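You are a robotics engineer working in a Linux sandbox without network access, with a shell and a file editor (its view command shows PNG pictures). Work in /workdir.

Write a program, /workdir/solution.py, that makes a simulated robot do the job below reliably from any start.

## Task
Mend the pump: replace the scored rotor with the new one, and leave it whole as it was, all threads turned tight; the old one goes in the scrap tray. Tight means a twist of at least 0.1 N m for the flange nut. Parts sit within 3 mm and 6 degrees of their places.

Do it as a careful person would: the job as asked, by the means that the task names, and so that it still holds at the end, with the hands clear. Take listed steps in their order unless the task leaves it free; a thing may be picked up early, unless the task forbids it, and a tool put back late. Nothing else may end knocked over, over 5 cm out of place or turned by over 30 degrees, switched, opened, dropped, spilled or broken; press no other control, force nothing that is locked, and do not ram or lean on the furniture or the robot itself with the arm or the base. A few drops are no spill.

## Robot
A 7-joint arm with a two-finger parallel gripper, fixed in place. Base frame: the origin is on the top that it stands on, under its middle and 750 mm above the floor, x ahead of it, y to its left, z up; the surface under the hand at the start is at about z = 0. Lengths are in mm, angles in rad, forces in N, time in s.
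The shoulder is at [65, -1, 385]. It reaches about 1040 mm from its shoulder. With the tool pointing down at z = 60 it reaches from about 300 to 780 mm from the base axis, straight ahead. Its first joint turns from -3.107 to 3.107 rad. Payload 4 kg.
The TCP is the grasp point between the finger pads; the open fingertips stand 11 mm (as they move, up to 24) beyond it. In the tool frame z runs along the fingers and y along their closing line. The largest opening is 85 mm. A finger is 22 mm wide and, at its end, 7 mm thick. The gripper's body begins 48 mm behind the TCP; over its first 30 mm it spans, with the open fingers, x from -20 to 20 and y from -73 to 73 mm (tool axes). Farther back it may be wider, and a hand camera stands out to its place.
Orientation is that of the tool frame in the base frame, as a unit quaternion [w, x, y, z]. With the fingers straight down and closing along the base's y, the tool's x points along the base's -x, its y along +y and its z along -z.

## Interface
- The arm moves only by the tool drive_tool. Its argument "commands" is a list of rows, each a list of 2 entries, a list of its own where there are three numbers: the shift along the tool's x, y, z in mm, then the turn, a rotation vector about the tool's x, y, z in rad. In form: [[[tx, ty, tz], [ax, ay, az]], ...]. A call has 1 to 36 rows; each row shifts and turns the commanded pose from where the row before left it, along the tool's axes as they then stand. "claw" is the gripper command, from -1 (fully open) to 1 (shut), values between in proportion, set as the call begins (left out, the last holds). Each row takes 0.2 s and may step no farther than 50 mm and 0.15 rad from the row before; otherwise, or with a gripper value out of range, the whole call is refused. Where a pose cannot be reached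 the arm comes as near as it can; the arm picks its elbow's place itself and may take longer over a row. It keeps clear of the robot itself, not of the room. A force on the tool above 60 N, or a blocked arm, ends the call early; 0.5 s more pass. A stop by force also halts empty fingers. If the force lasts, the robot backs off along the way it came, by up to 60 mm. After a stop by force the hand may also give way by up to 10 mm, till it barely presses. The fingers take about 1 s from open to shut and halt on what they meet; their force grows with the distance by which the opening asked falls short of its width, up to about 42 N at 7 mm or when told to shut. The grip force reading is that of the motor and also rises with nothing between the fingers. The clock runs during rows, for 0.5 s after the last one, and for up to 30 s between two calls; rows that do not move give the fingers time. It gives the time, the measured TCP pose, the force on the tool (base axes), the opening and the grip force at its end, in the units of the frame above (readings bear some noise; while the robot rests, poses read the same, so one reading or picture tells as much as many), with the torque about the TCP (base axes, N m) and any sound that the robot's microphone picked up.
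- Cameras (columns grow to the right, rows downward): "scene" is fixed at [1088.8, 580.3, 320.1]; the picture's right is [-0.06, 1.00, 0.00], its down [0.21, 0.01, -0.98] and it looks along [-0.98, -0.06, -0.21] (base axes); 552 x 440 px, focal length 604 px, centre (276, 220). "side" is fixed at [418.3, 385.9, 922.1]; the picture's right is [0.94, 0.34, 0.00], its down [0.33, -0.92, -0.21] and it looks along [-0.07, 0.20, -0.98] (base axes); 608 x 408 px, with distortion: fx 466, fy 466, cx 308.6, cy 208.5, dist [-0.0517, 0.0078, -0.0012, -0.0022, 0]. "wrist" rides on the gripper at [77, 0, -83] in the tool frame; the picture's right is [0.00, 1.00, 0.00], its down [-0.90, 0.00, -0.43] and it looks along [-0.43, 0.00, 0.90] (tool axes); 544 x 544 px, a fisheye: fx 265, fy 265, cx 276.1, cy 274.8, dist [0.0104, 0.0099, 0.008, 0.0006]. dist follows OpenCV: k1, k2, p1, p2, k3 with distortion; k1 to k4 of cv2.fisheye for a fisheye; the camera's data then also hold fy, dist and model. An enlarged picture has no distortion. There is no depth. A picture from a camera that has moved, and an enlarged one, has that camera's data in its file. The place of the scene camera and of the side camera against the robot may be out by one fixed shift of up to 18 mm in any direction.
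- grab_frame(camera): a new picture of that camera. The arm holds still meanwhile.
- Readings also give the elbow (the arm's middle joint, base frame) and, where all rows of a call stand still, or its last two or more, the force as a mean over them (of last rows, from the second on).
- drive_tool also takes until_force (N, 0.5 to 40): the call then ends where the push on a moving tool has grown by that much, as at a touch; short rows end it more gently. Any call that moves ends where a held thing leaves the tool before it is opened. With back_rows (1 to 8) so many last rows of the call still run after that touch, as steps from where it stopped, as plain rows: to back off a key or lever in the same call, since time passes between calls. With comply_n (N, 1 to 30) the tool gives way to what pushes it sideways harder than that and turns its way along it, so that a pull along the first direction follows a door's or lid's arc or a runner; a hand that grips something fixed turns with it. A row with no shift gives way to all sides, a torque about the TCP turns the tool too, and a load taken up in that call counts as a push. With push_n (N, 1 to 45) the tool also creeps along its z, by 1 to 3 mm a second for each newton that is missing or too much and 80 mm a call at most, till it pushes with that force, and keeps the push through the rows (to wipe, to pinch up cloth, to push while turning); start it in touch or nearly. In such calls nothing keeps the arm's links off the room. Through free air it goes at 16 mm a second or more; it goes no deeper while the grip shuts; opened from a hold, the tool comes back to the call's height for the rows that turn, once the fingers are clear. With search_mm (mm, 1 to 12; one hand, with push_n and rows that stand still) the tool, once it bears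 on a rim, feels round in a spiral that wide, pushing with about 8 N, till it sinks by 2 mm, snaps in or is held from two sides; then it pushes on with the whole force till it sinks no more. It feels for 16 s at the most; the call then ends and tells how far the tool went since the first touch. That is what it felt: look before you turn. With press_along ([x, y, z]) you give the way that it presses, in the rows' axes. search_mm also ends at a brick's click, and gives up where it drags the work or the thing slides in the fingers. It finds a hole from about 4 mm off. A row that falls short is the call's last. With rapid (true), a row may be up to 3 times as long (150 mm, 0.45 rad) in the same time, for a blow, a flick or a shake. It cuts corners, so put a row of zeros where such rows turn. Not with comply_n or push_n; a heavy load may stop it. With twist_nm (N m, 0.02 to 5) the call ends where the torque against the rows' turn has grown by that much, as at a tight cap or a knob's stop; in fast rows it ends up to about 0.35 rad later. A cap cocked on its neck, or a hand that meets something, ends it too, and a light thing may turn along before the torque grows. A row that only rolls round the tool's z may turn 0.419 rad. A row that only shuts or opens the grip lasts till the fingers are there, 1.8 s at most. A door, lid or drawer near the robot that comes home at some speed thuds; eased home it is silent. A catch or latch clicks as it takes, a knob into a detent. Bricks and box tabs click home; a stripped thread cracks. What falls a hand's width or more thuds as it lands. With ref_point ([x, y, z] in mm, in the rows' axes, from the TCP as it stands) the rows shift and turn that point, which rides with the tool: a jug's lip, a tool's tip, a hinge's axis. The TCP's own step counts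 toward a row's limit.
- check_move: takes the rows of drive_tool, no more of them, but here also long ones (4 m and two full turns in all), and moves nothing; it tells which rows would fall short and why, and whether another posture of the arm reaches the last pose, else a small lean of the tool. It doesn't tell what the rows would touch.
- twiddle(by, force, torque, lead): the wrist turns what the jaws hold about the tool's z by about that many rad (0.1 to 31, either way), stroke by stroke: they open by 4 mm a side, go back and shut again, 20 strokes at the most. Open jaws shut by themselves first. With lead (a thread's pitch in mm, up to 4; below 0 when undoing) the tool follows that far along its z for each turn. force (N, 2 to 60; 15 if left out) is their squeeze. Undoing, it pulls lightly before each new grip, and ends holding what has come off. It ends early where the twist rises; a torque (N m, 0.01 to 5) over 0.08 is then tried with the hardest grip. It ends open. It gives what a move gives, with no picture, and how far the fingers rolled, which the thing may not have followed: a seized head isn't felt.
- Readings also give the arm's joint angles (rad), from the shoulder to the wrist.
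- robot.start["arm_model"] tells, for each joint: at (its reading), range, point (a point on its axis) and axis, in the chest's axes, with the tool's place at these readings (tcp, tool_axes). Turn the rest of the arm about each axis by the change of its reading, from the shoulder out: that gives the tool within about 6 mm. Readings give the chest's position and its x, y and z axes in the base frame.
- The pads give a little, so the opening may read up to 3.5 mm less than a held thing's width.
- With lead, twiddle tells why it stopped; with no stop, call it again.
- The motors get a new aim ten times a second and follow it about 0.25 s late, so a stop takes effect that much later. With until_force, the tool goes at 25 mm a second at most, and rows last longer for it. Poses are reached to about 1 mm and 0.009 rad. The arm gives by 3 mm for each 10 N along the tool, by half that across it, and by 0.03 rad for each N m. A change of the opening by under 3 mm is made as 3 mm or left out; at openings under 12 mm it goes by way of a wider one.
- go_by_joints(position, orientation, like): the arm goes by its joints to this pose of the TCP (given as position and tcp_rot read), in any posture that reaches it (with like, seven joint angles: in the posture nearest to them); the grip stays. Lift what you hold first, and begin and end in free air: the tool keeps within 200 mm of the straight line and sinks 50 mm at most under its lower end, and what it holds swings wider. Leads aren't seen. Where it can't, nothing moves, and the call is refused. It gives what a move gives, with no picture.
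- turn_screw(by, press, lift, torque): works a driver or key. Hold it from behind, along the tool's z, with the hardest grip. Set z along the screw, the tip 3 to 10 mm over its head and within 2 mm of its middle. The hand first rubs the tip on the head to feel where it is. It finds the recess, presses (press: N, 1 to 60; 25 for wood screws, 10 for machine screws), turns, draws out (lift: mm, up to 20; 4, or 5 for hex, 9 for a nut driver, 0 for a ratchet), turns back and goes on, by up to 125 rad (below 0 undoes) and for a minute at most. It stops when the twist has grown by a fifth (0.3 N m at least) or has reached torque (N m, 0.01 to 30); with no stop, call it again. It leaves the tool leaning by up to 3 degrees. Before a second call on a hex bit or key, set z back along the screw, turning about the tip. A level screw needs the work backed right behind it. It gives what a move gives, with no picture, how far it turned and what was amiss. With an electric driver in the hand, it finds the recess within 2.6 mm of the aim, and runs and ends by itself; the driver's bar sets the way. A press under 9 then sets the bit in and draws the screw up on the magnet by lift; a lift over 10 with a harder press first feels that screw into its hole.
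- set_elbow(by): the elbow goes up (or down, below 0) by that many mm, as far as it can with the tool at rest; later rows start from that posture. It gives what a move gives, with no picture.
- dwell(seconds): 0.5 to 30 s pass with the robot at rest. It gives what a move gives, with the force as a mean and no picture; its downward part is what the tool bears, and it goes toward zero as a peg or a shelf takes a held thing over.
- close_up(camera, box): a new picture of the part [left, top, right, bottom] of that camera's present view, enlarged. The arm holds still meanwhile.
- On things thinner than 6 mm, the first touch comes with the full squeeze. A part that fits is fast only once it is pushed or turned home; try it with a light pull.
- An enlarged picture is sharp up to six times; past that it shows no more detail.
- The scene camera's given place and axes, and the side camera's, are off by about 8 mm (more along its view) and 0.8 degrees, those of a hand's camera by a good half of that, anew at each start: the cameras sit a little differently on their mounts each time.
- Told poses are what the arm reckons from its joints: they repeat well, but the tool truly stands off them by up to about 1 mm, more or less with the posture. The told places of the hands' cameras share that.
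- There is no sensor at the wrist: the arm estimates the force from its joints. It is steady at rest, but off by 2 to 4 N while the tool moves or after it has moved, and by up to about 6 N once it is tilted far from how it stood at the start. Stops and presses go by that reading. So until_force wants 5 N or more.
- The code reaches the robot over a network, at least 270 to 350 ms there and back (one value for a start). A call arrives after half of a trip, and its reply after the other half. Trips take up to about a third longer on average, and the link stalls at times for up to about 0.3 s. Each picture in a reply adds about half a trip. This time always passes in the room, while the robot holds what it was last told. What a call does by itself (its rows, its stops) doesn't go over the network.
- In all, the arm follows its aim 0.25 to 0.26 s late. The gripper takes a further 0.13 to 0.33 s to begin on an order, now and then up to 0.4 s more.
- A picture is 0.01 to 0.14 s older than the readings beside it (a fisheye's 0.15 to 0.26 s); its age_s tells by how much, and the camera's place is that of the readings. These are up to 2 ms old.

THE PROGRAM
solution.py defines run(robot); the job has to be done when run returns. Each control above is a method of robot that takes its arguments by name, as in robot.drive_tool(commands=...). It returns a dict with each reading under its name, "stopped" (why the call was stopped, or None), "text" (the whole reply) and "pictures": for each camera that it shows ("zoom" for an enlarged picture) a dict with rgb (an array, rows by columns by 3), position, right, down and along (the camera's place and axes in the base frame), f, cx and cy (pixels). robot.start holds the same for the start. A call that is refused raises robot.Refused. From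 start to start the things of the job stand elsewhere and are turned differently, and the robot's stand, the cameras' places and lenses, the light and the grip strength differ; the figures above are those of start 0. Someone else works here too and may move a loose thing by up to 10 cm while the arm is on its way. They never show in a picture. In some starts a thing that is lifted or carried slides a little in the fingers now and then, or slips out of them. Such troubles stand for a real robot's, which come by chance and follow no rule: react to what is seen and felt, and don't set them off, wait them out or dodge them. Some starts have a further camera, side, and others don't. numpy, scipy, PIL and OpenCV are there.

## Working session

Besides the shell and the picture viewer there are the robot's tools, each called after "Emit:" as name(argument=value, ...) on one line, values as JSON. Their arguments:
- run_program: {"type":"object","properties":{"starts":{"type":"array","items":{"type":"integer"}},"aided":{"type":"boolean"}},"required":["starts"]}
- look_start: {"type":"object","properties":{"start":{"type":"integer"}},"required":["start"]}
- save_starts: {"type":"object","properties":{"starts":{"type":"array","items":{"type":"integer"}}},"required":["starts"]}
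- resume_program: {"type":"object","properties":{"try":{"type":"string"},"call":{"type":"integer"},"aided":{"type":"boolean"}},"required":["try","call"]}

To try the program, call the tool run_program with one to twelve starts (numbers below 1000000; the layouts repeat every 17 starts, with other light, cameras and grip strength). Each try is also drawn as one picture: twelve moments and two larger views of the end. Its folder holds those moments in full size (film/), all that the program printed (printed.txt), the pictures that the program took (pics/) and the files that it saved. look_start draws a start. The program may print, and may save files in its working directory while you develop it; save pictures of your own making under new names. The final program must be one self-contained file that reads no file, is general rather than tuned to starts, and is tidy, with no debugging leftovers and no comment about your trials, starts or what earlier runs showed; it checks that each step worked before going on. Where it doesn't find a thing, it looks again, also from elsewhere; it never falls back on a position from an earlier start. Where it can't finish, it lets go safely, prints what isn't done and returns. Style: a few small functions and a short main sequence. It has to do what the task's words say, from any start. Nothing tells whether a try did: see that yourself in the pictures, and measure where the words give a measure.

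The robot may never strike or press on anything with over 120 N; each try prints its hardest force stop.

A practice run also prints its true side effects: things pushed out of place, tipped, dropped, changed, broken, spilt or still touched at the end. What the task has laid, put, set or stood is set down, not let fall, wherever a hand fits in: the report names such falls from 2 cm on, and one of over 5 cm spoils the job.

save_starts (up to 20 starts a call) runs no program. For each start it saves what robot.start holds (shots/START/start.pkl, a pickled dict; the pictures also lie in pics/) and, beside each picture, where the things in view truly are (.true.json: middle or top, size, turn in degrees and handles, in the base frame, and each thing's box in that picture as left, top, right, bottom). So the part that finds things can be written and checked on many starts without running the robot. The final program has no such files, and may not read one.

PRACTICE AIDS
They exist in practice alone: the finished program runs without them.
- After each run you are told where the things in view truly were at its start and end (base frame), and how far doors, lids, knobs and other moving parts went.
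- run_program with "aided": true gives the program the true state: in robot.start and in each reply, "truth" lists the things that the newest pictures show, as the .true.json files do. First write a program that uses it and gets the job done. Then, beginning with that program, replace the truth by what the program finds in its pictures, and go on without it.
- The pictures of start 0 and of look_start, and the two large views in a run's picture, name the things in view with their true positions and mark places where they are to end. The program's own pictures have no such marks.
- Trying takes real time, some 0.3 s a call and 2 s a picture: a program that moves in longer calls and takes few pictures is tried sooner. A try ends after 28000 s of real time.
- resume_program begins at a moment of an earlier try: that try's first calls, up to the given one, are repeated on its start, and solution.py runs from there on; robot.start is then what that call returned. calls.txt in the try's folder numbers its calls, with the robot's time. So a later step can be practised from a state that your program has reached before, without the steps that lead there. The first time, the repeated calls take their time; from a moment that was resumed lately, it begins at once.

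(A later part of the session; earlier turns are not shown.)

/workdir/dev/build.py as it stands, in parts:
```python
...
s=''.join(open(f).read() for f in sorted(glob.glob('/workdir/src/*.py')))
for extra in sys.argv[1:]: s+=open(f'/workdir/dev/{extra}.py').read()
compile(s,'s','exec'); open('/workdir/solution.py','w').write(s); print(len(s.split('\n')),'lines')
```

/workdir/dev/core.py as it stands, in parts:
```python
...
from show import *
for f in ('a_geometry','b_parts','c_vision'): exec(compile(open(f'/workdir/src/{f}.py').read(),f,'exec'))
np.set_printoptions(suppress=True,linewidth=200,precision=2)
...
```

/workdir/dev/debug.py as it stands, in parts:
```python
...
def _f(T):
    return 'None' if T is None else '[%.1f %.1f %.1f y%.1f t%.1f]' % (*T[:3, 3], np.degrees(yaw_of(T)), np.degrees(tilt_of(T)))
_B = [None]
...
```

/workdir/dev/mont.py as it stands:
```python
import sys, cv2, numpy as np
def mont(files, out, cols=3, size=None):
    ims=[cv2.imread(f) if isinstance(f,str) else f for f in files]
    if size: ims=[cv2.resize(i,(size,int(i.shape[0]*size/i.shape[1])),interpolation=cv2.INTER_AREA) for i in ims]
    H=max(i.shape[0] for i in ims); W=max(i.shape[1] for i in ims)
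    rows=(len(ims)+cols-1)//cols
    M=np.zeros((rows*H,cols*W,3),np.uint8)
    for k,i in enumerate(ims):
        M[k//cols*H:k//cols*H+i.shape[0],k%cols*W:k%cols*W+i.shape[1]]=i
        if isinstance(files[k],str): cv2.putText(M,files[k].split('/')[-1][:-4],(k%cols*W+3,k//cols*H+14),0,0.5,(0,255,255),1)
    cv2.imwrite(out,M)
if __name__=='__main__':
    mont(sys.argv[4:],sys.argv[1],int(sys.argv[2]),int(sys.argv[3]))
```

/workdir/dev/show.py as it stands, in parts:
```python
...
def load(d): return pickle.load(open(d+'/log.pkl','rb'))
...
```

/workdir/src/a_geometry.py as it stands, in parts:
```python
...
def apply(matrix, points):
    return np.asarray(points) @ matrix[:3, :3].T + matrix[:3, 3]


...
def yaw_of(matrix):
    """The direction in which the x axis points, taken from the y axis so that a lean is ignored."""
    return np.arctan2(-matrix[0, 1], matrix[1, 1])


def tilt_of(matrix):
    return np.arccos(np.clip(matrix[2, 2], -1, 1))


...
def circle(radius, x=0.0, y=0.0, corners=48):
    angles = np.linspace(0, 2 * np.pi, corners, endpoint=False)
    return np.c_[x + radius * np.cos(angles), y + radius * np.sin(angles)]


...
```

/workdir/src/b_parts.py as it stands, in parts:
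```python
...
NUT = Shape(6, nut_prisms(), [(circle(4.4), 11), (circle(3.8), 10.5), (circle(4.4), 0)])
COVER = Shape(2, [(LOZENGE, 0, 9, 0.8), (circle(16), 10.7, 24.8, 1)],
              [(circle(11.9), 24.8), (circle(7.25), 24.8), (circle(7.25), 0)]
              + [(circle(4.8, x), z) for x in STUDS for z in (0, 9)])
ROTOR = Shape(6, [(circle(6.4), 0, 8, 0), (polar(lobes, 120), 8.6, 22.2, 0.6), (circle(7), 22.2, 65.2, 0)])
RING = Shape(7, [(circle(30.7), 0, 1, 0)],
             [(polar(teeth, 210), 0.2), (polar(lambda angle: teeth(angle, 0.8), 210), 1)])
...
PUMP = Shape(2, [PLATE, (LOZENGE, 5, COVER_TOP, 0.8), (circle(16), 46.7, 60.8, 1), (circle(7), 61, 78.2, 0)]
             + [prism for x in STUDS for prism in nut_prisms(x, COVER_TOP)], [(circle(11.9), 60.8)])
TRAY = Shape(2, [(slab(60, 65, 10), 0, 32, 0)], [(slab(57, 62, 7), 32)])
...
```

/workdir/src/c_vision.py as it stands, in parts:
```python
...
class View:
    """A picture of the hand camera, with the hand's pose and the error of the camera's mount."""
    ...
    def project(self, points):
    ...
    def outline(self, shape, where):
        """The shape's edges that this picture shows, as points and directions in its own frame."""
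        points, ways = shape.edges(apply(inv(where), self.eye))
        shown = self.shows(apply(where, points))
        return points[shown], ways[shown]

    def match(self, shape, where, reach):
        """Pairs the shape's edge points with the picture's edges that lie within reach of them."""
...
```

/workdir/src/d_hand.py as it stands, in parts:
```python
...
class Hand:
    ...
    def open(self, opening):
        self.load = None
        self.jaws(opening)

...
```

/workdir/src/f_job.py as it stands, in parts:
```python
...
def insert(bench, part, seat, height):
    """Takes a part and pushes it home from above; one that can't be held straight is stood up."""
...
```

```bash
cd /workdir; echo ==14; awk '$1>280' runs/015_start14/trace.txt | grep -v "see nut" | cut -c1-200; echo ==2;  cut -c1-200 runs/015_start2/trace.txt; tail -5 runs/015_start2/calls.txt | cut -c1-300
```

```text
==14
284    call 75 [-49.9 0.3 84.8 y-121.4 t0.2] F [0.4, 0.4, -2.1] w 12.7 30.6 it has come off its thread and is still held ['fingers rolled: -8.552']
285  hold nut 1 [-0.0 0.0 -28.3 y90.0 t0.0] w 12.7 31.3 call 76
286   grasp [0.3 -0.2 -27.2 y89.8 t0.4]
295    call 79 [-74.9 -80.0 91.4 y-34.5 t0.2] F [0.7, -0.2, -0.1] w 0.0 23.1 stopped in row 35: the held thing left the tool; the commanded pose is now the measured one []
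295 !! nut 1: it slipped out of the fingers
318 DONE take_off call 93
394    call 102 [50.0 0.4 75.8 y-141.0 t0.5] F [-0.7, -0.8, -1.3] w 21.2 0.0 None ['fingers rolled: -14.835']
479    call 114 [50.2 0.4 79.1 y-143.6 t0.4] F [0.0, 0.5, 0.1] w 21.2 0.1 None ['fingers rolled: -14.661']
529    call 126 [50.3 0.0 84.0 y-134.4 t0.4] F [0.3, 0.8, -3.0] w 12.7 30.7 it has come off its thread and is still held ['fingers rolled: -8.552']
530  hold nut 2 [-0.2 0.1 -29.5 y90.0 t0.0] w 12.7 31.1 call 127
532   grasp [2.9 -0.0 -26.2 y90.2 t1.0]
549    call 134 [76.2 -93.2 26.0 y-90.1 t1.1] F [0.6, -0.3, -1.5] w 12.7 31.4 stopped in row 11: the force on the tool changed by as much as was asked; the commanded pose now lies on the row's line, a
556 DONE take_off call 140
561   see cover [48, 49] n 13 [0.0 0.1 36.0 y-0.0 t0.1] 0.80 0s call 144
570  hold cover [0.0 -0.2 -35.5 y90.1 t0.2] w 32.0 31.2 call 149
582    call 154 [-3.9 -123.6 38.1 y-90.1 t0.2] F [0.8, 0.5, -2.6] w 32.0 31.0 stopped in row 9: the force on the tool changed by as much as was asked; the commanded pose now lies on the row's line, as
589   see cover [51, 52] n 13 [-3.7 -124.3 -0.2 y0.8 t0.1] 0.92 0s call 160
589 DONE take_off call 160
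594   see scored rotor [53, 54] n 3 [-0.4 -0.2 13.5 y0.2 t0.3] 0.68 0s call 164
606  hold scored rotor [-23.6 0.1 -54.7 y-16.6 t29.0] w 14.0 31.3 call 170
614   see scrap tray [56] n 13 [200.4 19.9 -1.0 y-0.1 t0.1] 0.97 0s call 174
622    call 178 [183.8 14.7 63.9 y18.4 t28.6] F [-0.7, -2.3, -0.2] w 14.0 31.4 stopped in row 11: the force on the tool changed by as much as was asked; the commanded pose now lies on the row's line, 
632   see scored rotor [57, 58] n 3 [188.9 16.2 4.0 y59.6 t0.1] 0.81 0s call 184
637   see scrap tray [59, 60] n 13 [200.2 19.4 -0.6 y0.1 t0.3] 0.75 0s call 188
637 DONE scrap_rotor call 188
643   see new rotor [61, 62] n 3 [-218.2 198.9 -0.3 y73.0 t0.2] 0.81 0s call 192
646   see outer ring [63] n 4 [-2.8 -0.7 36.7 y50.8 t1.6] 0.79 0s call 194
652   see new rotor [64, 65] n 3 [-218.1 198.6 0.5 y72.9 t0.3] 0.83 0s call 198
661  hold new rotor [0.0 0.3 -57.0 y150.1 t0.3] w 14.0 31.1 call 204
670   see new rotor [67] n 15 [0.1 0.1 37.6 y2.6 t0.5] 0.69 0s call 208
670   grasp [-0.1 0.1 -61.3 y152.7 t0.5]
678    call 210 [0.3 0.2 75.2 y-152.8 t0.7] F [-0.9, -0.5, -0.2] w 13.7 30.8 stopped in row 25: the force on the tool changed by as much as was asked; the commanded pose now lies on the row's line, as
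687   see new rotor [68, 69] n 3 [-0.3 0.1 13.2 y0.1 t0.2] 0.69 0s call 216
687 DONE fit_rotor call 216
692   see cover [70, 71] n 13 [-3.3 -124.1 -0.3 y-179.3 t0.7] 0.82 0s call 220
700  hold cover [0.2 -0.4 -35.6 y-90.0 t0.2] w 32.0 30.8 call 225
708   see cover [73] n 15 [-0.0 -1.0 85.0 y0.1 t0.2] 0.81 0s call 228
708   grasp [-0.5 0.1 -35.6 y-89.9 t0.0]
733   see cover [74, 75] n 13 [0.5 0.2 36.7 y0.4 t0.3] 0.78 0s call 238
733 DONE fit_cover call 238
748  hold nut 1 [-0.2 0.0 -28.2 y-150.3 t0.2] w 13.3 30.9 call 248
759   grasp [0.5 -0.1 -28.1 y-149.2 t0.5]
764    call 254 [-50.0 -0.3 80.5 y148.6 t0.5] F [0.9, 1.1, -1.2] w 12.7 30.8 stopped in row 14: the force on the tool changed by as much as was asked; the commanded pose now lies on the row's line, as
830    call 255 [-50.0 -0.1 77.5 y-161.7 t0.6] F [0.3, -0.4, -1.4] w 21.2 0.0 None ['fingers rolled: 17.977']
906    call 266 [-49.7 -0.3 75.8 y178.3 t0.5] F [0.6, 0.1, -1.9] w 21.2 0.0 None ['fingers rolled: 13.963']
962    call 277 [-49.9 -0.4 72.8 y-49.0 t0.6] F [0.6, 0.6, -3.1] w 21.2 0.0 the twist at the wrist rose to the torque asked for ['fingers rolled: 5.637']
974    call 278 [-49.6 -0.7 72.7 y-52.1 t0.6] F [0.3, 1.6, 0.1] w 21.2 0.0 the twist at the wrist rose to the torque asked for ['fingers rolled: 0.035']
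1065    call 293 [-50.3 0.1 75.2 y-121.4 t0.7] F [0.0, 1.3, -1.5] w 21.2 0.0 None ['fingers rolled: -14.504']
1150    call 305 [-50.1 0.4 78.1 y-122.1 t0.4] F [0.1, -0.5, -2.2] w 21.2 0.0 None ['fingers rolled: -14.661']
1218    call 317 [-49.8 -0.5 85.9 y-122.5 t0.3] F [1.0, -1.2, 0.2] w 12.7 31.0 it has come off its thread and is still held ['fingers rolled: -11.519']
1219  hold nut 1 [-0.1 0.1 -28.2 y90.0 t0.0] w 12.7 30.8 call 318
1220   grasp [-0.2 0.0 -28.1 y90.1 t0.3]
1238    call 325 [-79.7 -96.5 28.0 y-90.1 t0.2] F [-0.5, -0.4, -1.3] w 12.7 30.8 stopped in row 10: the force on the tool changed by as much as was asked; the commanded pose now lies on the row's line
1245 DONE take_off call 331
1258  hold nut 1 [-0.2 -0.4 -28.1 y149.8 t0.1] w 12.7 30.6 call 340
1264   grasp [0.3 -0.2 -26.8 y149.8 t0.3]
1269    call 346 [-49.8 -0.0 79.6 y-150.3 t0.2] F [0.0, 0.5, -1.5] w 12.7 30.7 stopped in row 10: the force on the tool changed by as much as was asked; the commanded pose now lies on the row's line, 
1329    call 347 [-49.7 -0.6 77.3 y170.1 t0.5] F [-0.6, -0.2, -0.5] w 21.2 0.0 None ['fingers rolled: 13.265']
1407    call 358 [-50.1 -0.3 75.6 y170.8 t0.6] F [0.0, 0.5, -0.7] w 21.2 0.1 None ['fingers rolled: 14.661']
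1479    call 369 [-49.3 -0.6 73.0 y-49.0 t0.8] F [0.2, -0.3, -1.4] w 21.2 0.1 the twist at the wrist rose to the torque asked for ['fingers rolled: 9.948']
1491    call 370 [-49.5 -0.6 72.9 y-51.4 t0.7] F [0.9, -0.3, -0.8] w 20.4 0.0 the twist at the wrist rose to the torque asked for ['fingers rolled: 0.035']
1497 DONE fit_nut call 375
1511  hold nut 2 [-0.0 -0.2 -28.6 y150.4 t0.2] w 12.7 31.0 call 384
1516   grasp [1.0 0.1 -26.5 y150.4 t0.1]
1521    call 389 [50.9 0.4 79.0 y-150.4 t0.1] F [-0.9, -0.6, -1.8] w 12.7 31.0 stopped in row 11: the force on the tool changed by as much as was asked; the commanded pose now lies on the row's line, 
1580    call 390 [51.0 -0.5 76.4 y179.4 t0.8] F [-0.3, -1.1, -0.5] w 21.2 0.1 None ['fingers rolled: 13.09']
1659    call 401 [49.7 -0.3 73.8 y179.7 t0.7] F [-1.0, 0.5, -1.0] w 21.2 0.1 None ['fingers rolled: 14.661']
1731    call 412 [50.1 -0.5 73.4 y-44.7 t0.7] F [-2.9, 0.8, -1.1] w 21.2 0.0 the twist at the wrist rose to the torque asked for ['fingers rolled: 9.948']
1743    call 413 [49.9 -0.2 73.4 y-49.5 t0.7] F [0.1, 0.3, -2.1] w 21.2 0.0 the twist at the wrist rose to the torque asked for ['fingers rolled: 0.035']
1749 DONE fit_nut call 418
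1749 !! The pump is mended.
==2
1   see pump [1] n 13 [87.3 626.7 13.5 y47.6 t0.4] 0.30 1s call 3
1   see pump [2] n 13 [774.3 430.2 16.1 y43.4 t2.6] 0.21 1s call 4
1   see pump [3] n 13 [425.3 79.1 14.0 y44.7 t1.0] 0.21 1s call 5
1   see pump [4] n 13 [45.8 -118.0 6.4 y89.6 t0.6] 0.26 1s call 6
1   see pump [5] n 13 [324.4 538.2 2.4 y45.2 t0.7] 0.73 1s call 7
20   see pump [7] n 3 [0.0 -1.2 1.1 y0.0 t1.5] 0.76 0s call 13
28   see pump [8] n 3 [0.2 0.3 0.7 y0.1 t0.5] 0.69 0s call 16
31   see pump [9] n 3 [-0.6 0.5 1.0 y-0.2 t0.8] 0.67 0s call 18
35   see pump [10] n 3 [1.9 -0.9 1.8 y0.2 t0.6] 0.73 0s call 20
39   see pump [11] n 3 [-1.0 -2.3 2.1 y-0.2 t0.5] 0.77 0s call 22
42   see pump [12] n 3 [0.1 0.4 1.3 y0.1 t0.6] 0.75 0s call 24
42   mount [-3.671e+00 -1.975e+00 -8.030e-01  5.000e-03 -1.000e-02 -3.000e-03] [325.5 536.9 0.0 y45.0 t0.0] 0.34
42   mount [-3.695e+00 -1.975e+00 -8.390e-01  5.000e-03 -1.000e-02 -3.000e-03] [325.5 536.9 0.0 y45.0 t0.0] 0.31
42   mount [-3.663e+00 -1.968e+00 -8.490e-01  5.000e-03 -1.000e-02 -3.000e-03] [325.5 536.9 0.0 y45.0 t0.0] 0.31
47   see new rotor [14] n 240 [-133.8 -52.2 9.3 y24.4 t26.0] 0.32 1s call 28
47   see new rotor [15] n 240 [-177.4 54.1 27.9 y-90.1 t105.2] 0.41 1s call 29
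47   see new rotor [16] n 240 [226.9 194.3 44.2 y138.2 t104.5] 0.26 1s call 30
47   see new rotor [17] n 240 [-479.8 226.1 9.6 y34.1 t103.2] 0.25 1s call 31
47   see new rotor [18] n 240 [-541.6 -217.2 25.9 y-51.2 t108.7] 0.34 1s call 32
47   see new rotor [19] n 240 [57.3 169.2 80.0 y132.4 t108.4] 0.24 1s call 33
58   see new rotor [21] n 240 [-172.7 10.4 26.2 y0.7 t31.6] 0.32 1s call 36
58   see new rotor [22] n 240 [-144.7 -32.2 -29.7 y24.8 t30.5] 0.34 1s call 37
58   see new rotor [23] n 240 [-481.3 -197.9 -1.4 y-159.9 t32.7] 0.29 1s call 38
58   see new rotor [24] n 240 None 0.00 1s call 39
58   see new rotor [25] n 240 [441.9 -357.5 65.2 y80.1 t108.9] 0.45 1s call 40
58   see new rotor [26] n 240 None 0.00 1s call 41
73   see new rotor [28] n 240 [-165.0 3.6 45.6 y-125.6 t35.4] 0.24 1s call 44
73   see new rotor [29] n 240 [-125.6 -49.0 -0.9 y-37.3 t0.5] 0.44 1s call 45
73   see new rotor [30] n 240 [-323.8 -390.0 9.1 y86.7 t31.8] 0.21 1s call 46
73   see new rotor [31] n 240 [189.3 250.6 -8.3 y-96.1 t30.1] 0.29 1s call 47
73   see new rotor [32] n 240 [40.7 -310.0 55.4 y-46.3 t102.5] 0.23 1s call 48
73   see new rotor [33] n 240 [-444.1 326.4 22.9 y11.3 t106.3] 0.26 1s call 49
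86   see new rotor [35] n 240 None 0.00 1s call 52
86   see new rotor [36] n 240 [-121.8 -52.9 20.0 y-51.5 t31.4] 0.27 1s call 53
86   see new rotor [37] n 240 [-597.1 -246.2 12.2 y-174.0 t105.6] 0.29 1s call 54
86   see new rotor [38] n 240 [-516.7 -166.0 1.6 y153.7 t40.1] 0.53 1s call 55
94    call 56 [-433.2 -225.3 330.1 y-89.9 t0.3] F [0.3, -0.2, 0.3] w 85.3 0.0 None ["out of reach, approached as far as the arm can: row 10 (row 10: the arm would meet the robot's body; short by 20.0 
94 !! Stopped: the arm fell short. Not done: find the new rotor and the tray, take off the nuts, take off the cover, scrap the scored rotor, fit the new rotor, fit the cover, tighten the nuts.
53 87.9 s close_up
54 89.0 s close_up
55 90.1 s close_up
56 93.7 s drive_tool
57 95.1 s drive_tool
```

```bash
cd /workdir; echo ==4; awk '$1>600' runs/015_start4/trace.txt | cut -c1-220; echo ==6; awk '$1>640 && $1<900' runs/015_start6/trace.txt | cut -c1-220
```

```text
==4
609    call 155 [3.2 -127.4 35.1 y-89.7 t0.4] F [0.3, -0.5, -0.6] w 32.0 37.3 stopped in row 11: the force on the tool changed by as much as was asked; the commanded pose now lies on the row's line, as far along as the t
616   see cover [49, 50] n 13 [3.8 -127.6 -0.6 y0.5 t0.3] 0.85 0s call 161
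616 DONE take_off call 161
621   see scored rotor [51, 52] n 3 [-0.2 -0.4 13.8 y0.1 t0.3] 0.66 0s call 165
635  hold scored rotor [-22.8 0.8 -55.0 y-13.7 t28.4] w 14.0 36.7 call 171
642   see scrap tray [54] n 13 [200.2 19.4 -1.0 y0.0 t0.6] 1.00 0s call 175
653    call 180 [182.8 13.9 63.6 y15.3 t28.6] F [0.1, 1.4, 0.9] w 14.0 36.3 stopped in row 12: the force on the tool changed by as much as was asked; the commanded pose now lies on the row's line, as far along as the too
661   see scored rotor [55, 56] n 3 [189.2 16.2 4.1 y-0.2 t0.3] 0.67 0s call 187
669   see scrap tray [57, 58] n 13 [200.0 19.1 0.2 y0.3 t1.2] 0.69 0s call 193
669 DONE scrap_rotor call 193
678   see new rotor [59, 60] n 3 [-222.4 82.6 -0.6 y-35.6 t0.2] 0.72 0s call 198
681   see outer ring [61] n 4 [-2.5 0.1 37.0 y-0.7 t1.2] 0.78 0s call 200
687   see new rotor [62, 63] n 3 [-222.6 82.3 0.4 y24.3 t0.1] 0.76 0s call 204
697  hold new rotor [-0.0 -0.2 -56.9 y90.1 t0.1] w 14.0 36.5 call 210
705   see new rotor [65] n 15 [0.2 0.4 39.9 y-1.6 t1.1] 0.69 0s call 214
705   grasp [0.2 -0.3 -58.0 y88.5 t1.1]
713 !! new rotor: the arm fell short
715 !! new rotor: the arm fell short
727    call 222 [-121.7 -64.1 59.0 y-90.0 t0.2] F [1.3, 0.2, -1.3] w 14.0 36.7 stopped in row 11: the force on the tool changed by as much as was asked; the commanded pose now lies on the row's line, as far along as the 
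734   see new rotor [66, 67] n 3 [-122.1 -64.7 0.6 y55.2 t0.2] 0.74 0s call 228
737   see outer ring [68] n 4 [-2.5 0.1 35.0 y-0.9 t0.8] 0.87 0s call 230
742   see new rotor [69, 70] n 3 [-122.0 -64.6 0.5 y55.2 t0.2] 0.76 0s call 234
752  hold new rotor [-0.4 0.1 -56.6 y150.1 t0.2] w 14.0 36.5 call 240
759   see new rotor [72] n 15 [4.1 2.4 49.6 y-0.3 t9.2] 0.43 0s call 244
759 !! new rotor: it cannot be made out in the fingers
772    call 249 [-68.2 -181.9 57.2 y-89.8 t0.4] F [1.2, -0.8, -0.9] w 14.0 36.4 stopped in row 11: the force on the tool changed by as much as was asked; the commanded pose now lies on the row's line, as far along as the
779   see new rotor [73, 74] n 3 [-67.8 -181.4 0.4 y59.6 t0.2] 0.77 0s call 255
782   see outer ring [75] n 4 [-1.9 -0.3 35.9 y-0.6 t1.7] 0.80 0s call 257
788   see new rotor [76, 77] n 3 [-67.7 -181.4 0.0 y59.6 t0.2] 0.76 0s call 261
796  hold new rotor [0.0 0.2 -56.4 y150.2 t0.1] w 14.0 37.2 call 266
804   see new rotor [79] n 15 [3.3 2.6 52.7 y-1.7 t10.3] 0.43 0s call 270
804 !! new rotor: it cannot be made out in the fingers
817    call 275 [68.2 -187.3 56.6 y-90.1 t0.0] F [1.4, -1.6, 1.0] w 14.0 37.0 stopped in row 11: the force on the tool changed by as much as was asked; the commanded pose now lies on the row's line, as far along as the t
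824   see new rotor [80, 81] n 3 [68.0 -186.6 -1.3 y60.2 t0.5] 0.58 0s call 281
827   see outer ring [82] n 4 [-2.6 0.1 35.4 y-0.9 t0.8] 0.87 0s call 283
833   see new rotor [83, 84] n 3 [67.9 -187.4 0.6 y60.1 t0.2] 0.78 0s call 287
841  hold new rotor [0.5 -0.0 -56.8 y150.1 t0.2] w 14.0 36.9 call 292
849   see new rotor [86] n 15 [-0.2 0.2 40.0 y3.1 t0.9] 0.68 0s call 296
849   grasp [0.4 0.2 -58.1 y153.2 t0.5]
857 !! new rotor: the arm fell short
868    call 303 [-66.1 -183.1 59.3 y-89.8 t0.7] F [1.3, -0.7, 0.1] w 14.0 36.3 stopped in row 8: the force on the tool changed by as much as was asked; the commanded pose now lies on the row's line, as far along as the t
875   see new rotor [87, 88] n 3 [-66.0 -182.0 0.3 y65.0 t0.2] 0.75 0s call 309
878   see outer ring [89] n 4 [-2.7 -0.2 36.8 y-0.5 t1.8] 0.78 0s call 311
884   see new rotor [90, 91] n 3 [-65.9 -182.1 0.1 y65.0 t0.1] 0.77 0s call 315
895 !! new rotor: the fingers missed it
901   see new rotor [93, 94] n 3 None 0.00 0s call 327
908   see new rotor [95, 96] n 480 [-41.2 -136.6 6.0 y-51.2 t30.9] 0.19 2s call 332
908   see new rotor [95, 96] n 3015 [-52.8 -144.4 73.8 y-76.3 t128.4] 0.27 10s call 332
926   see new rotor [98] n 240 [-66.1 -260.2 1.4 y1.9 t0.2] 0.71 1s call 336
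935   see new rotor [99, 100] n 3 [-66.6 -261.5 0.9 y62.2 t0.3] 0.78 0s call 341
939   see outer ring [101] n 4 [-1.9 -1.3 40.0 y-0.5 t5.5] 0.73 0s call 343
946   see new rotor [102, 103] n 3 [-66.6 -261.1 -0.4 y62.1 t0.3] 0.74 0s call 347
956  hold new rotor [0.0 -0.3 -57.3 y149.7 t0.2] w 14.0 37.5 call 353
965   see new rotor [105] n 15 [2.4 3.1 50.3 y1.2 t6.1] 0.35 0s call 357
965 !! new rotor: it cannot be made out in the fingers
977    call 362 [-75.6 -173.0 57.1 y-89.7 t0.2] F [0.3, -0.6, -0.2] w 14.0 36.8 stopped in row 10: the force on the tool changed by as much as was asked; the commanded pose now lies on the row's line, as far along as the
984   see new rotor [106, 107] n 3 [-75.6 -172.9 -0.1 y60.1 t0.2] 0.77 0s call 368
988   see outer ring [108] n 4 [-2.8 -0.2 36.7 y-0.6 t1.3] 0.77 0s call 370
993   see new rotor [109, 110] n 3 [-75.9 -172.8 0.4 y120.0 t0.2] 0.72 0s call 374
1002  hold new rotor [0.7 -0.4 -56.9 y-150.0 t0.1] w 14.0 36.9 call 379
1012   see new rotor [112] n 15 [18.5 -7.0 50.2 y-5.2 t20.7] 0.31 0s call 383
1012 !! new rotor: it cannot be made out in the fingers
1012 !! Stopped: the new rotor did not get to its place. Not done: fit the new rotor, fit the cover, tighten the nuts.
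1028    call 388 [65.8 -189.0 57.4 y-89.8 t0.2] F [1.2, -0.4, 0.7] w 14.0 37.1 stopped in row 11: the force on the tool changed by as much as was asked; the commanded pose now lies on the row's line, as far along as the 
==6
642    call 172 [6.7 -123.6 36.1 y-90.0 t0.3] F [1.9, 0.9, -2.1] w 32.0 22.0 stopped in row 12: the force on the tool changed by as much as was asked; the commanded pose now lies on the row's line, as far along as the to
648   see cover [59, 60] n 13 [6.0 -124.1 -0.5 y-180.0 t0.2] 0.85 0s call 178
648 DONE take_off call 178
653   see scored rotor [61, 62] n 3 [0.0 -0.2 13.5 y0.3 t0.4] 0.64 0s call 182
666  hold scored rotor [-23.7 0.3 -54.7 y-13.3 t29.0] w 14.0 21.5 call 188
673   see scrap tray [64] n 13 [200.3 19.5 -0.4 y0.0 t0.8] 1.00 0s call 192
683    call 197 [183.1 13.9 63.3 y15.5 t29.0] F [2.4, -0.2, -0.1] w 14.0 21.8 stopped in row 12: the force on the tool changed by as much as was asked; the commanded pose now lies on the row's line, as far along as the t
691   see scored rotor [65, 66] n 3 [188.9 16.0 3.4 y0.4 t0.2] 0.70 0s call 204
698   see scrap tray [67, 68] n 13 [199.9 22.2 -0.2 y-0.3 t0.8] 0.62 0s call 210
698 DONE scrap_rotor call 210
708   see new rotor [69, 70] n 3 [-314.4 67.2 3.9 y106.4 t35.6] 0.65 0s call 216
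711   see outer ring [71] n 4 [-2.8 -1.2 36.5 y-51.0 t3.2] 0.76 0s call 218
717   see new rotor [72, 73] n 3 [-313.9 67.2 4.7 y106.3 t35.4] 0.80 0s call 222
727  hold new rotor [-0.3 0.1 -56.7 y-150.0 t0.1] w 14.0 22.1 call 228
740   see new rotor [75] n 15 [0.4 -0.3 40.2 y-0.0 t0.9] 0.79 0s call 233
740   grasp [-0.6 0.5 -57.4 y-150.0 t0.8]
748 !! new rotor: the arm fell short
763    call 240 [-124.0 -68.5 58.2 y-90.0 t0.2] F [2.0, -0.7, -0.2] w 14.0 22.1 stopped in row 8: the force on the tool changed by as much as was asked; the commanded pose now lies on the row's line, as far along as the 
770   see new rotor [76, 77] n 3 [-123.8 -67.2 -0.6 y120.2 t0.2] 0.71 0s call 246
773   see outer ring [78] n 4 [-2.6 -0.1 34.6 y0.4 t0.8] 0.88 0s call 248
778   see new rotor [79, 80] n 3 [-124.0 -68.1 1.2 y120.2 t0.5] 0.63 0s call 252
785  hold new rotor [0.4 -0.1 -56.9 y-150.2 t0.3] w 14.0 21.4 call 257
796   see new rotor [82] n 15 [21.1 -7.6 41.6 y0.5 t17.1] 0.29 0s call 261
796 !! new rotor: it cannot be made out in the fingers
812    call 266 [-68.2 -175.2 58.1 y-90.2 t0.3] F [3.0, 0.7, -2.0] w 14.0 21.9 stopped in row 11: the force on the tool changed by as much as was asked; the commanded pose now lies on the row's line, as far along as the 
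818   see new rotor [83, 84] n 3 [-68.0 -174.4 -0.4 y120.3 t0.3] 0.76 0s call 272
822   see outer ring [85] n 4 [-2.7 -0.8 37.9 y-51.2 t1.7] 0.73 0s call 274
827   see new rotor [86, 87] n 3 [-68.4 -175.3 1.1 y120.3 t0.4] 0.60 0s call 278
834  hold new rotor [0.4 -0.4 -57.3 y-150.1 t0.2] w 14.0 21.6 call 283
844   see new rotor [89] n 15 [-0.3 -0.7 41.1 y-0.3 t1.1] 0.82 0s call 286
844   grasp [0.5 0.5 -58.0 y-150.2 t0.7]
851 !! new rotor: the arm fell short
866    call 293 [-3.4 -206.1 58.6 y-89.9 t0.3] F [2.7, 0.8, -2.3] w 14.0 21.7 stopped in row 9: the force on the tool changed by as much as was asked; the commanded pose now lies on the row's line, as far along as the to
873   see new rotor [90, 91] n 3 [-3.2 -206.6 1.3 y-179.8 t0.4] 0.78 0s call 299
876   see outer ring [92] n 4 [-2.6 -0.7 36.6 y-50.9 t2.4] 0.85 0s call 301
882   see new rotor [93, 94] n 3 [-3.3 -206.2 0.3 y-179.8 t0.4] 0.76 0s call 305
889  hold new rotor [0.4 -0.4 -57.1 y-90.1 t0.1] w 14.0 21.8 call 310
898   see new rotor [96] n 15 [6.0 -17.7 50.6 y7.1 t20.8] 0.31 0s call 314
898 !! new rotor: it cannot be made out in the fingers
```

```bash
cd /workdir; awk '$1>960 && $1<1000' runs/015_start14/trace.txt | cut -c1-200;  awk '$1>1490 && $1<1500' runs/015_start14/trace.txt | cut -c1-200; tail -3 runs/015_start14/trace.txt;  grep "new rotor" runs/015_start6/trace.txt | head -8
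cat > dev/L.py <<'E'
import sys,pickle
sys.path.insert(0,'/workdir/dev')
from mont import mont
for f in ('a_geometry','b_parts','c_vision'): exec(compile(open(f'/workdir/src/{f}.py').read(),f,'exec'))
SURE,LIKELY=0.6,0.48
np.set_printoptions(suppress=True,linewidth=200,precision=2)
class Log:
    def __init__(s,name):
        s.L,s.P=pickle.load(open(f'/workdir/runs/{name}/log.pkl','rb')); s.name=name
    def v(s,i,mount=None):
        e=s.L[i]; pic=dict(e['pic']); pic['rgb']=cv2.imdecode(pic['rgb'],1)
        return View(pic,e['tool'],e['w'],e['mount'] if mount is None else mount)
    def rel(s,T):
        if T is None: return 'None'
        T=inv(s.P)@T
        return '[%.1f %.1f %.1f y%.1f t%.1f]' % (*T[:3, 3], np.degrees(yaw_of(T)), np.degrees(tilt_of(T)))
    def im(s,i,size=544,over=True):
        v=s.v(i); items=[(SH[n.rstrip(' 12')],r[0]) for n,r,*_ in s.L[i]['res'] if r[0] is not None] if over else []
        im=draw(v,items); im=cv2.resize(im,(size,size),interpolation=cv2.INTER_AREA)
        cv2.putText(im,f'{s.name} #{i} '+' '.join('%.2f'%r[1][1] for r in s.L[i]['res']),(4,16),0,0.5,(0,255,255),1); return im
SH={'pump':PUMP,'nut':NUT,'cover':COVER,'new rotor':ROTOR,'scored rotor':ROTOR,'outer ring':RING,'scrap tray':TRAY}
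def draw(v,items,k=2):
    im=cv2.resize(v.rgb[:,:,::-1],None,fx=k,fy=k,interpolation=cv2.INTER_CUBIC)
    for sh,T in items:
        P,_=v.outline(sh,T); Q=v.match(sh,T,0.35)[0]
        for S,c in((P,(255,0,255)),(Q,(0,255,0))):
            if len(S):
                for u in v.project(apply(T,S)): cv2.circle(im,tuple(np.round(((u+0.5)*k-0.5)*16).astype(int)),14*k,c,-1,cv2.LINE_AA,4)
    return im
E
python3 - <<'E'
import sys; sys.path.insert(0,'dev')
from L import *
a=Log('015_start4'); b=Log('015_start6'); c=Log('015_start2')
mont([a.im(65),a.im(72),a.im(112),b.im(82),c.im(13),c.im(14),c.im(27),c.im(29),c.im(38)],'pics/m.png',3)
E
```

```text
962    call 277 [-49.9 -0.4 72.8 y-49.0 t0.6] F [0.6, 0.6, -3.1] w 21.2 0.0 the twist at the wrist rose to the torque asked for ['fingers rolled: 5.637']
974    call 278 [-49.6 -0.7 72.7 y-52.1 t0.6] F [0.3, 1.6, 0.1] w 21.2 0.0 the twist at the wrist rose to the torque asked for ['fingers rolled: 0.035']
980   see nut 1 [86, 87] n 4 [-50.2 0.6 43.4 y38.5 t0.2] 0.90 0s call 283
985   see nut 1 [88, 89] n 4 [-50.2 0.2 44.3 y38.5 t0.1] 0.90 0s call 287
1491    call 370 [-49.5 -0.6 72.9 y-51.4 t0.7] F [0.9, -0.3, -0.8] w 20.4 0.0 the twist at the wrist rose to the torque asked for ['fingers rolled: 0.035']
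1497   see nut 1 [110, 111] n 4 [-50.2 0.4 43.9 y-20.9 t0.4] 0.88 0s call 375
1497 DONE fit_nut call 375
1749   see nut 2 [122, 123] n 4 [49.8 -0.5 45.0 y-17.9 t0.1] 0.91 0s call 418
1749 DONE fit_nut call 418
1749 !! The pump is mended.
48   see new rotor [13] n 240 [-240.3 -18.8 1.0 y-21.8 t0.3] 0.69 1s call 28
57   see new rotor [14, 15] n 3 None 0.00 0s call 33
62   see new rotor [16, 17] n 480 [-230.9 8.7 16.2 y-11.2 t96.9] 0.21 5s call 37
62   see new rotor [16, 17] n 3015 [-185.1 0.8 40.5 y-97.8 t114.7] 0.27 22s call 37
94   see new rotor [18] n 240 [-176.5 9.7 29.6 y-90.0 t100.7] 0.32 1s call 40
94   see new rotor [19] n 240 [-434.2 164.5 67.9 y-110.4 t106.4] 0.28 1s call 41
94   see new rotor [20] n 240 [-552.6 -221.1 15.3 y-55.3 t102.9] 0.38 1s call 42
94   see new rotor [21] n 240 [125.7 191.4 50.4 y-77.7 t112.3] 0.48 1s call 43
```

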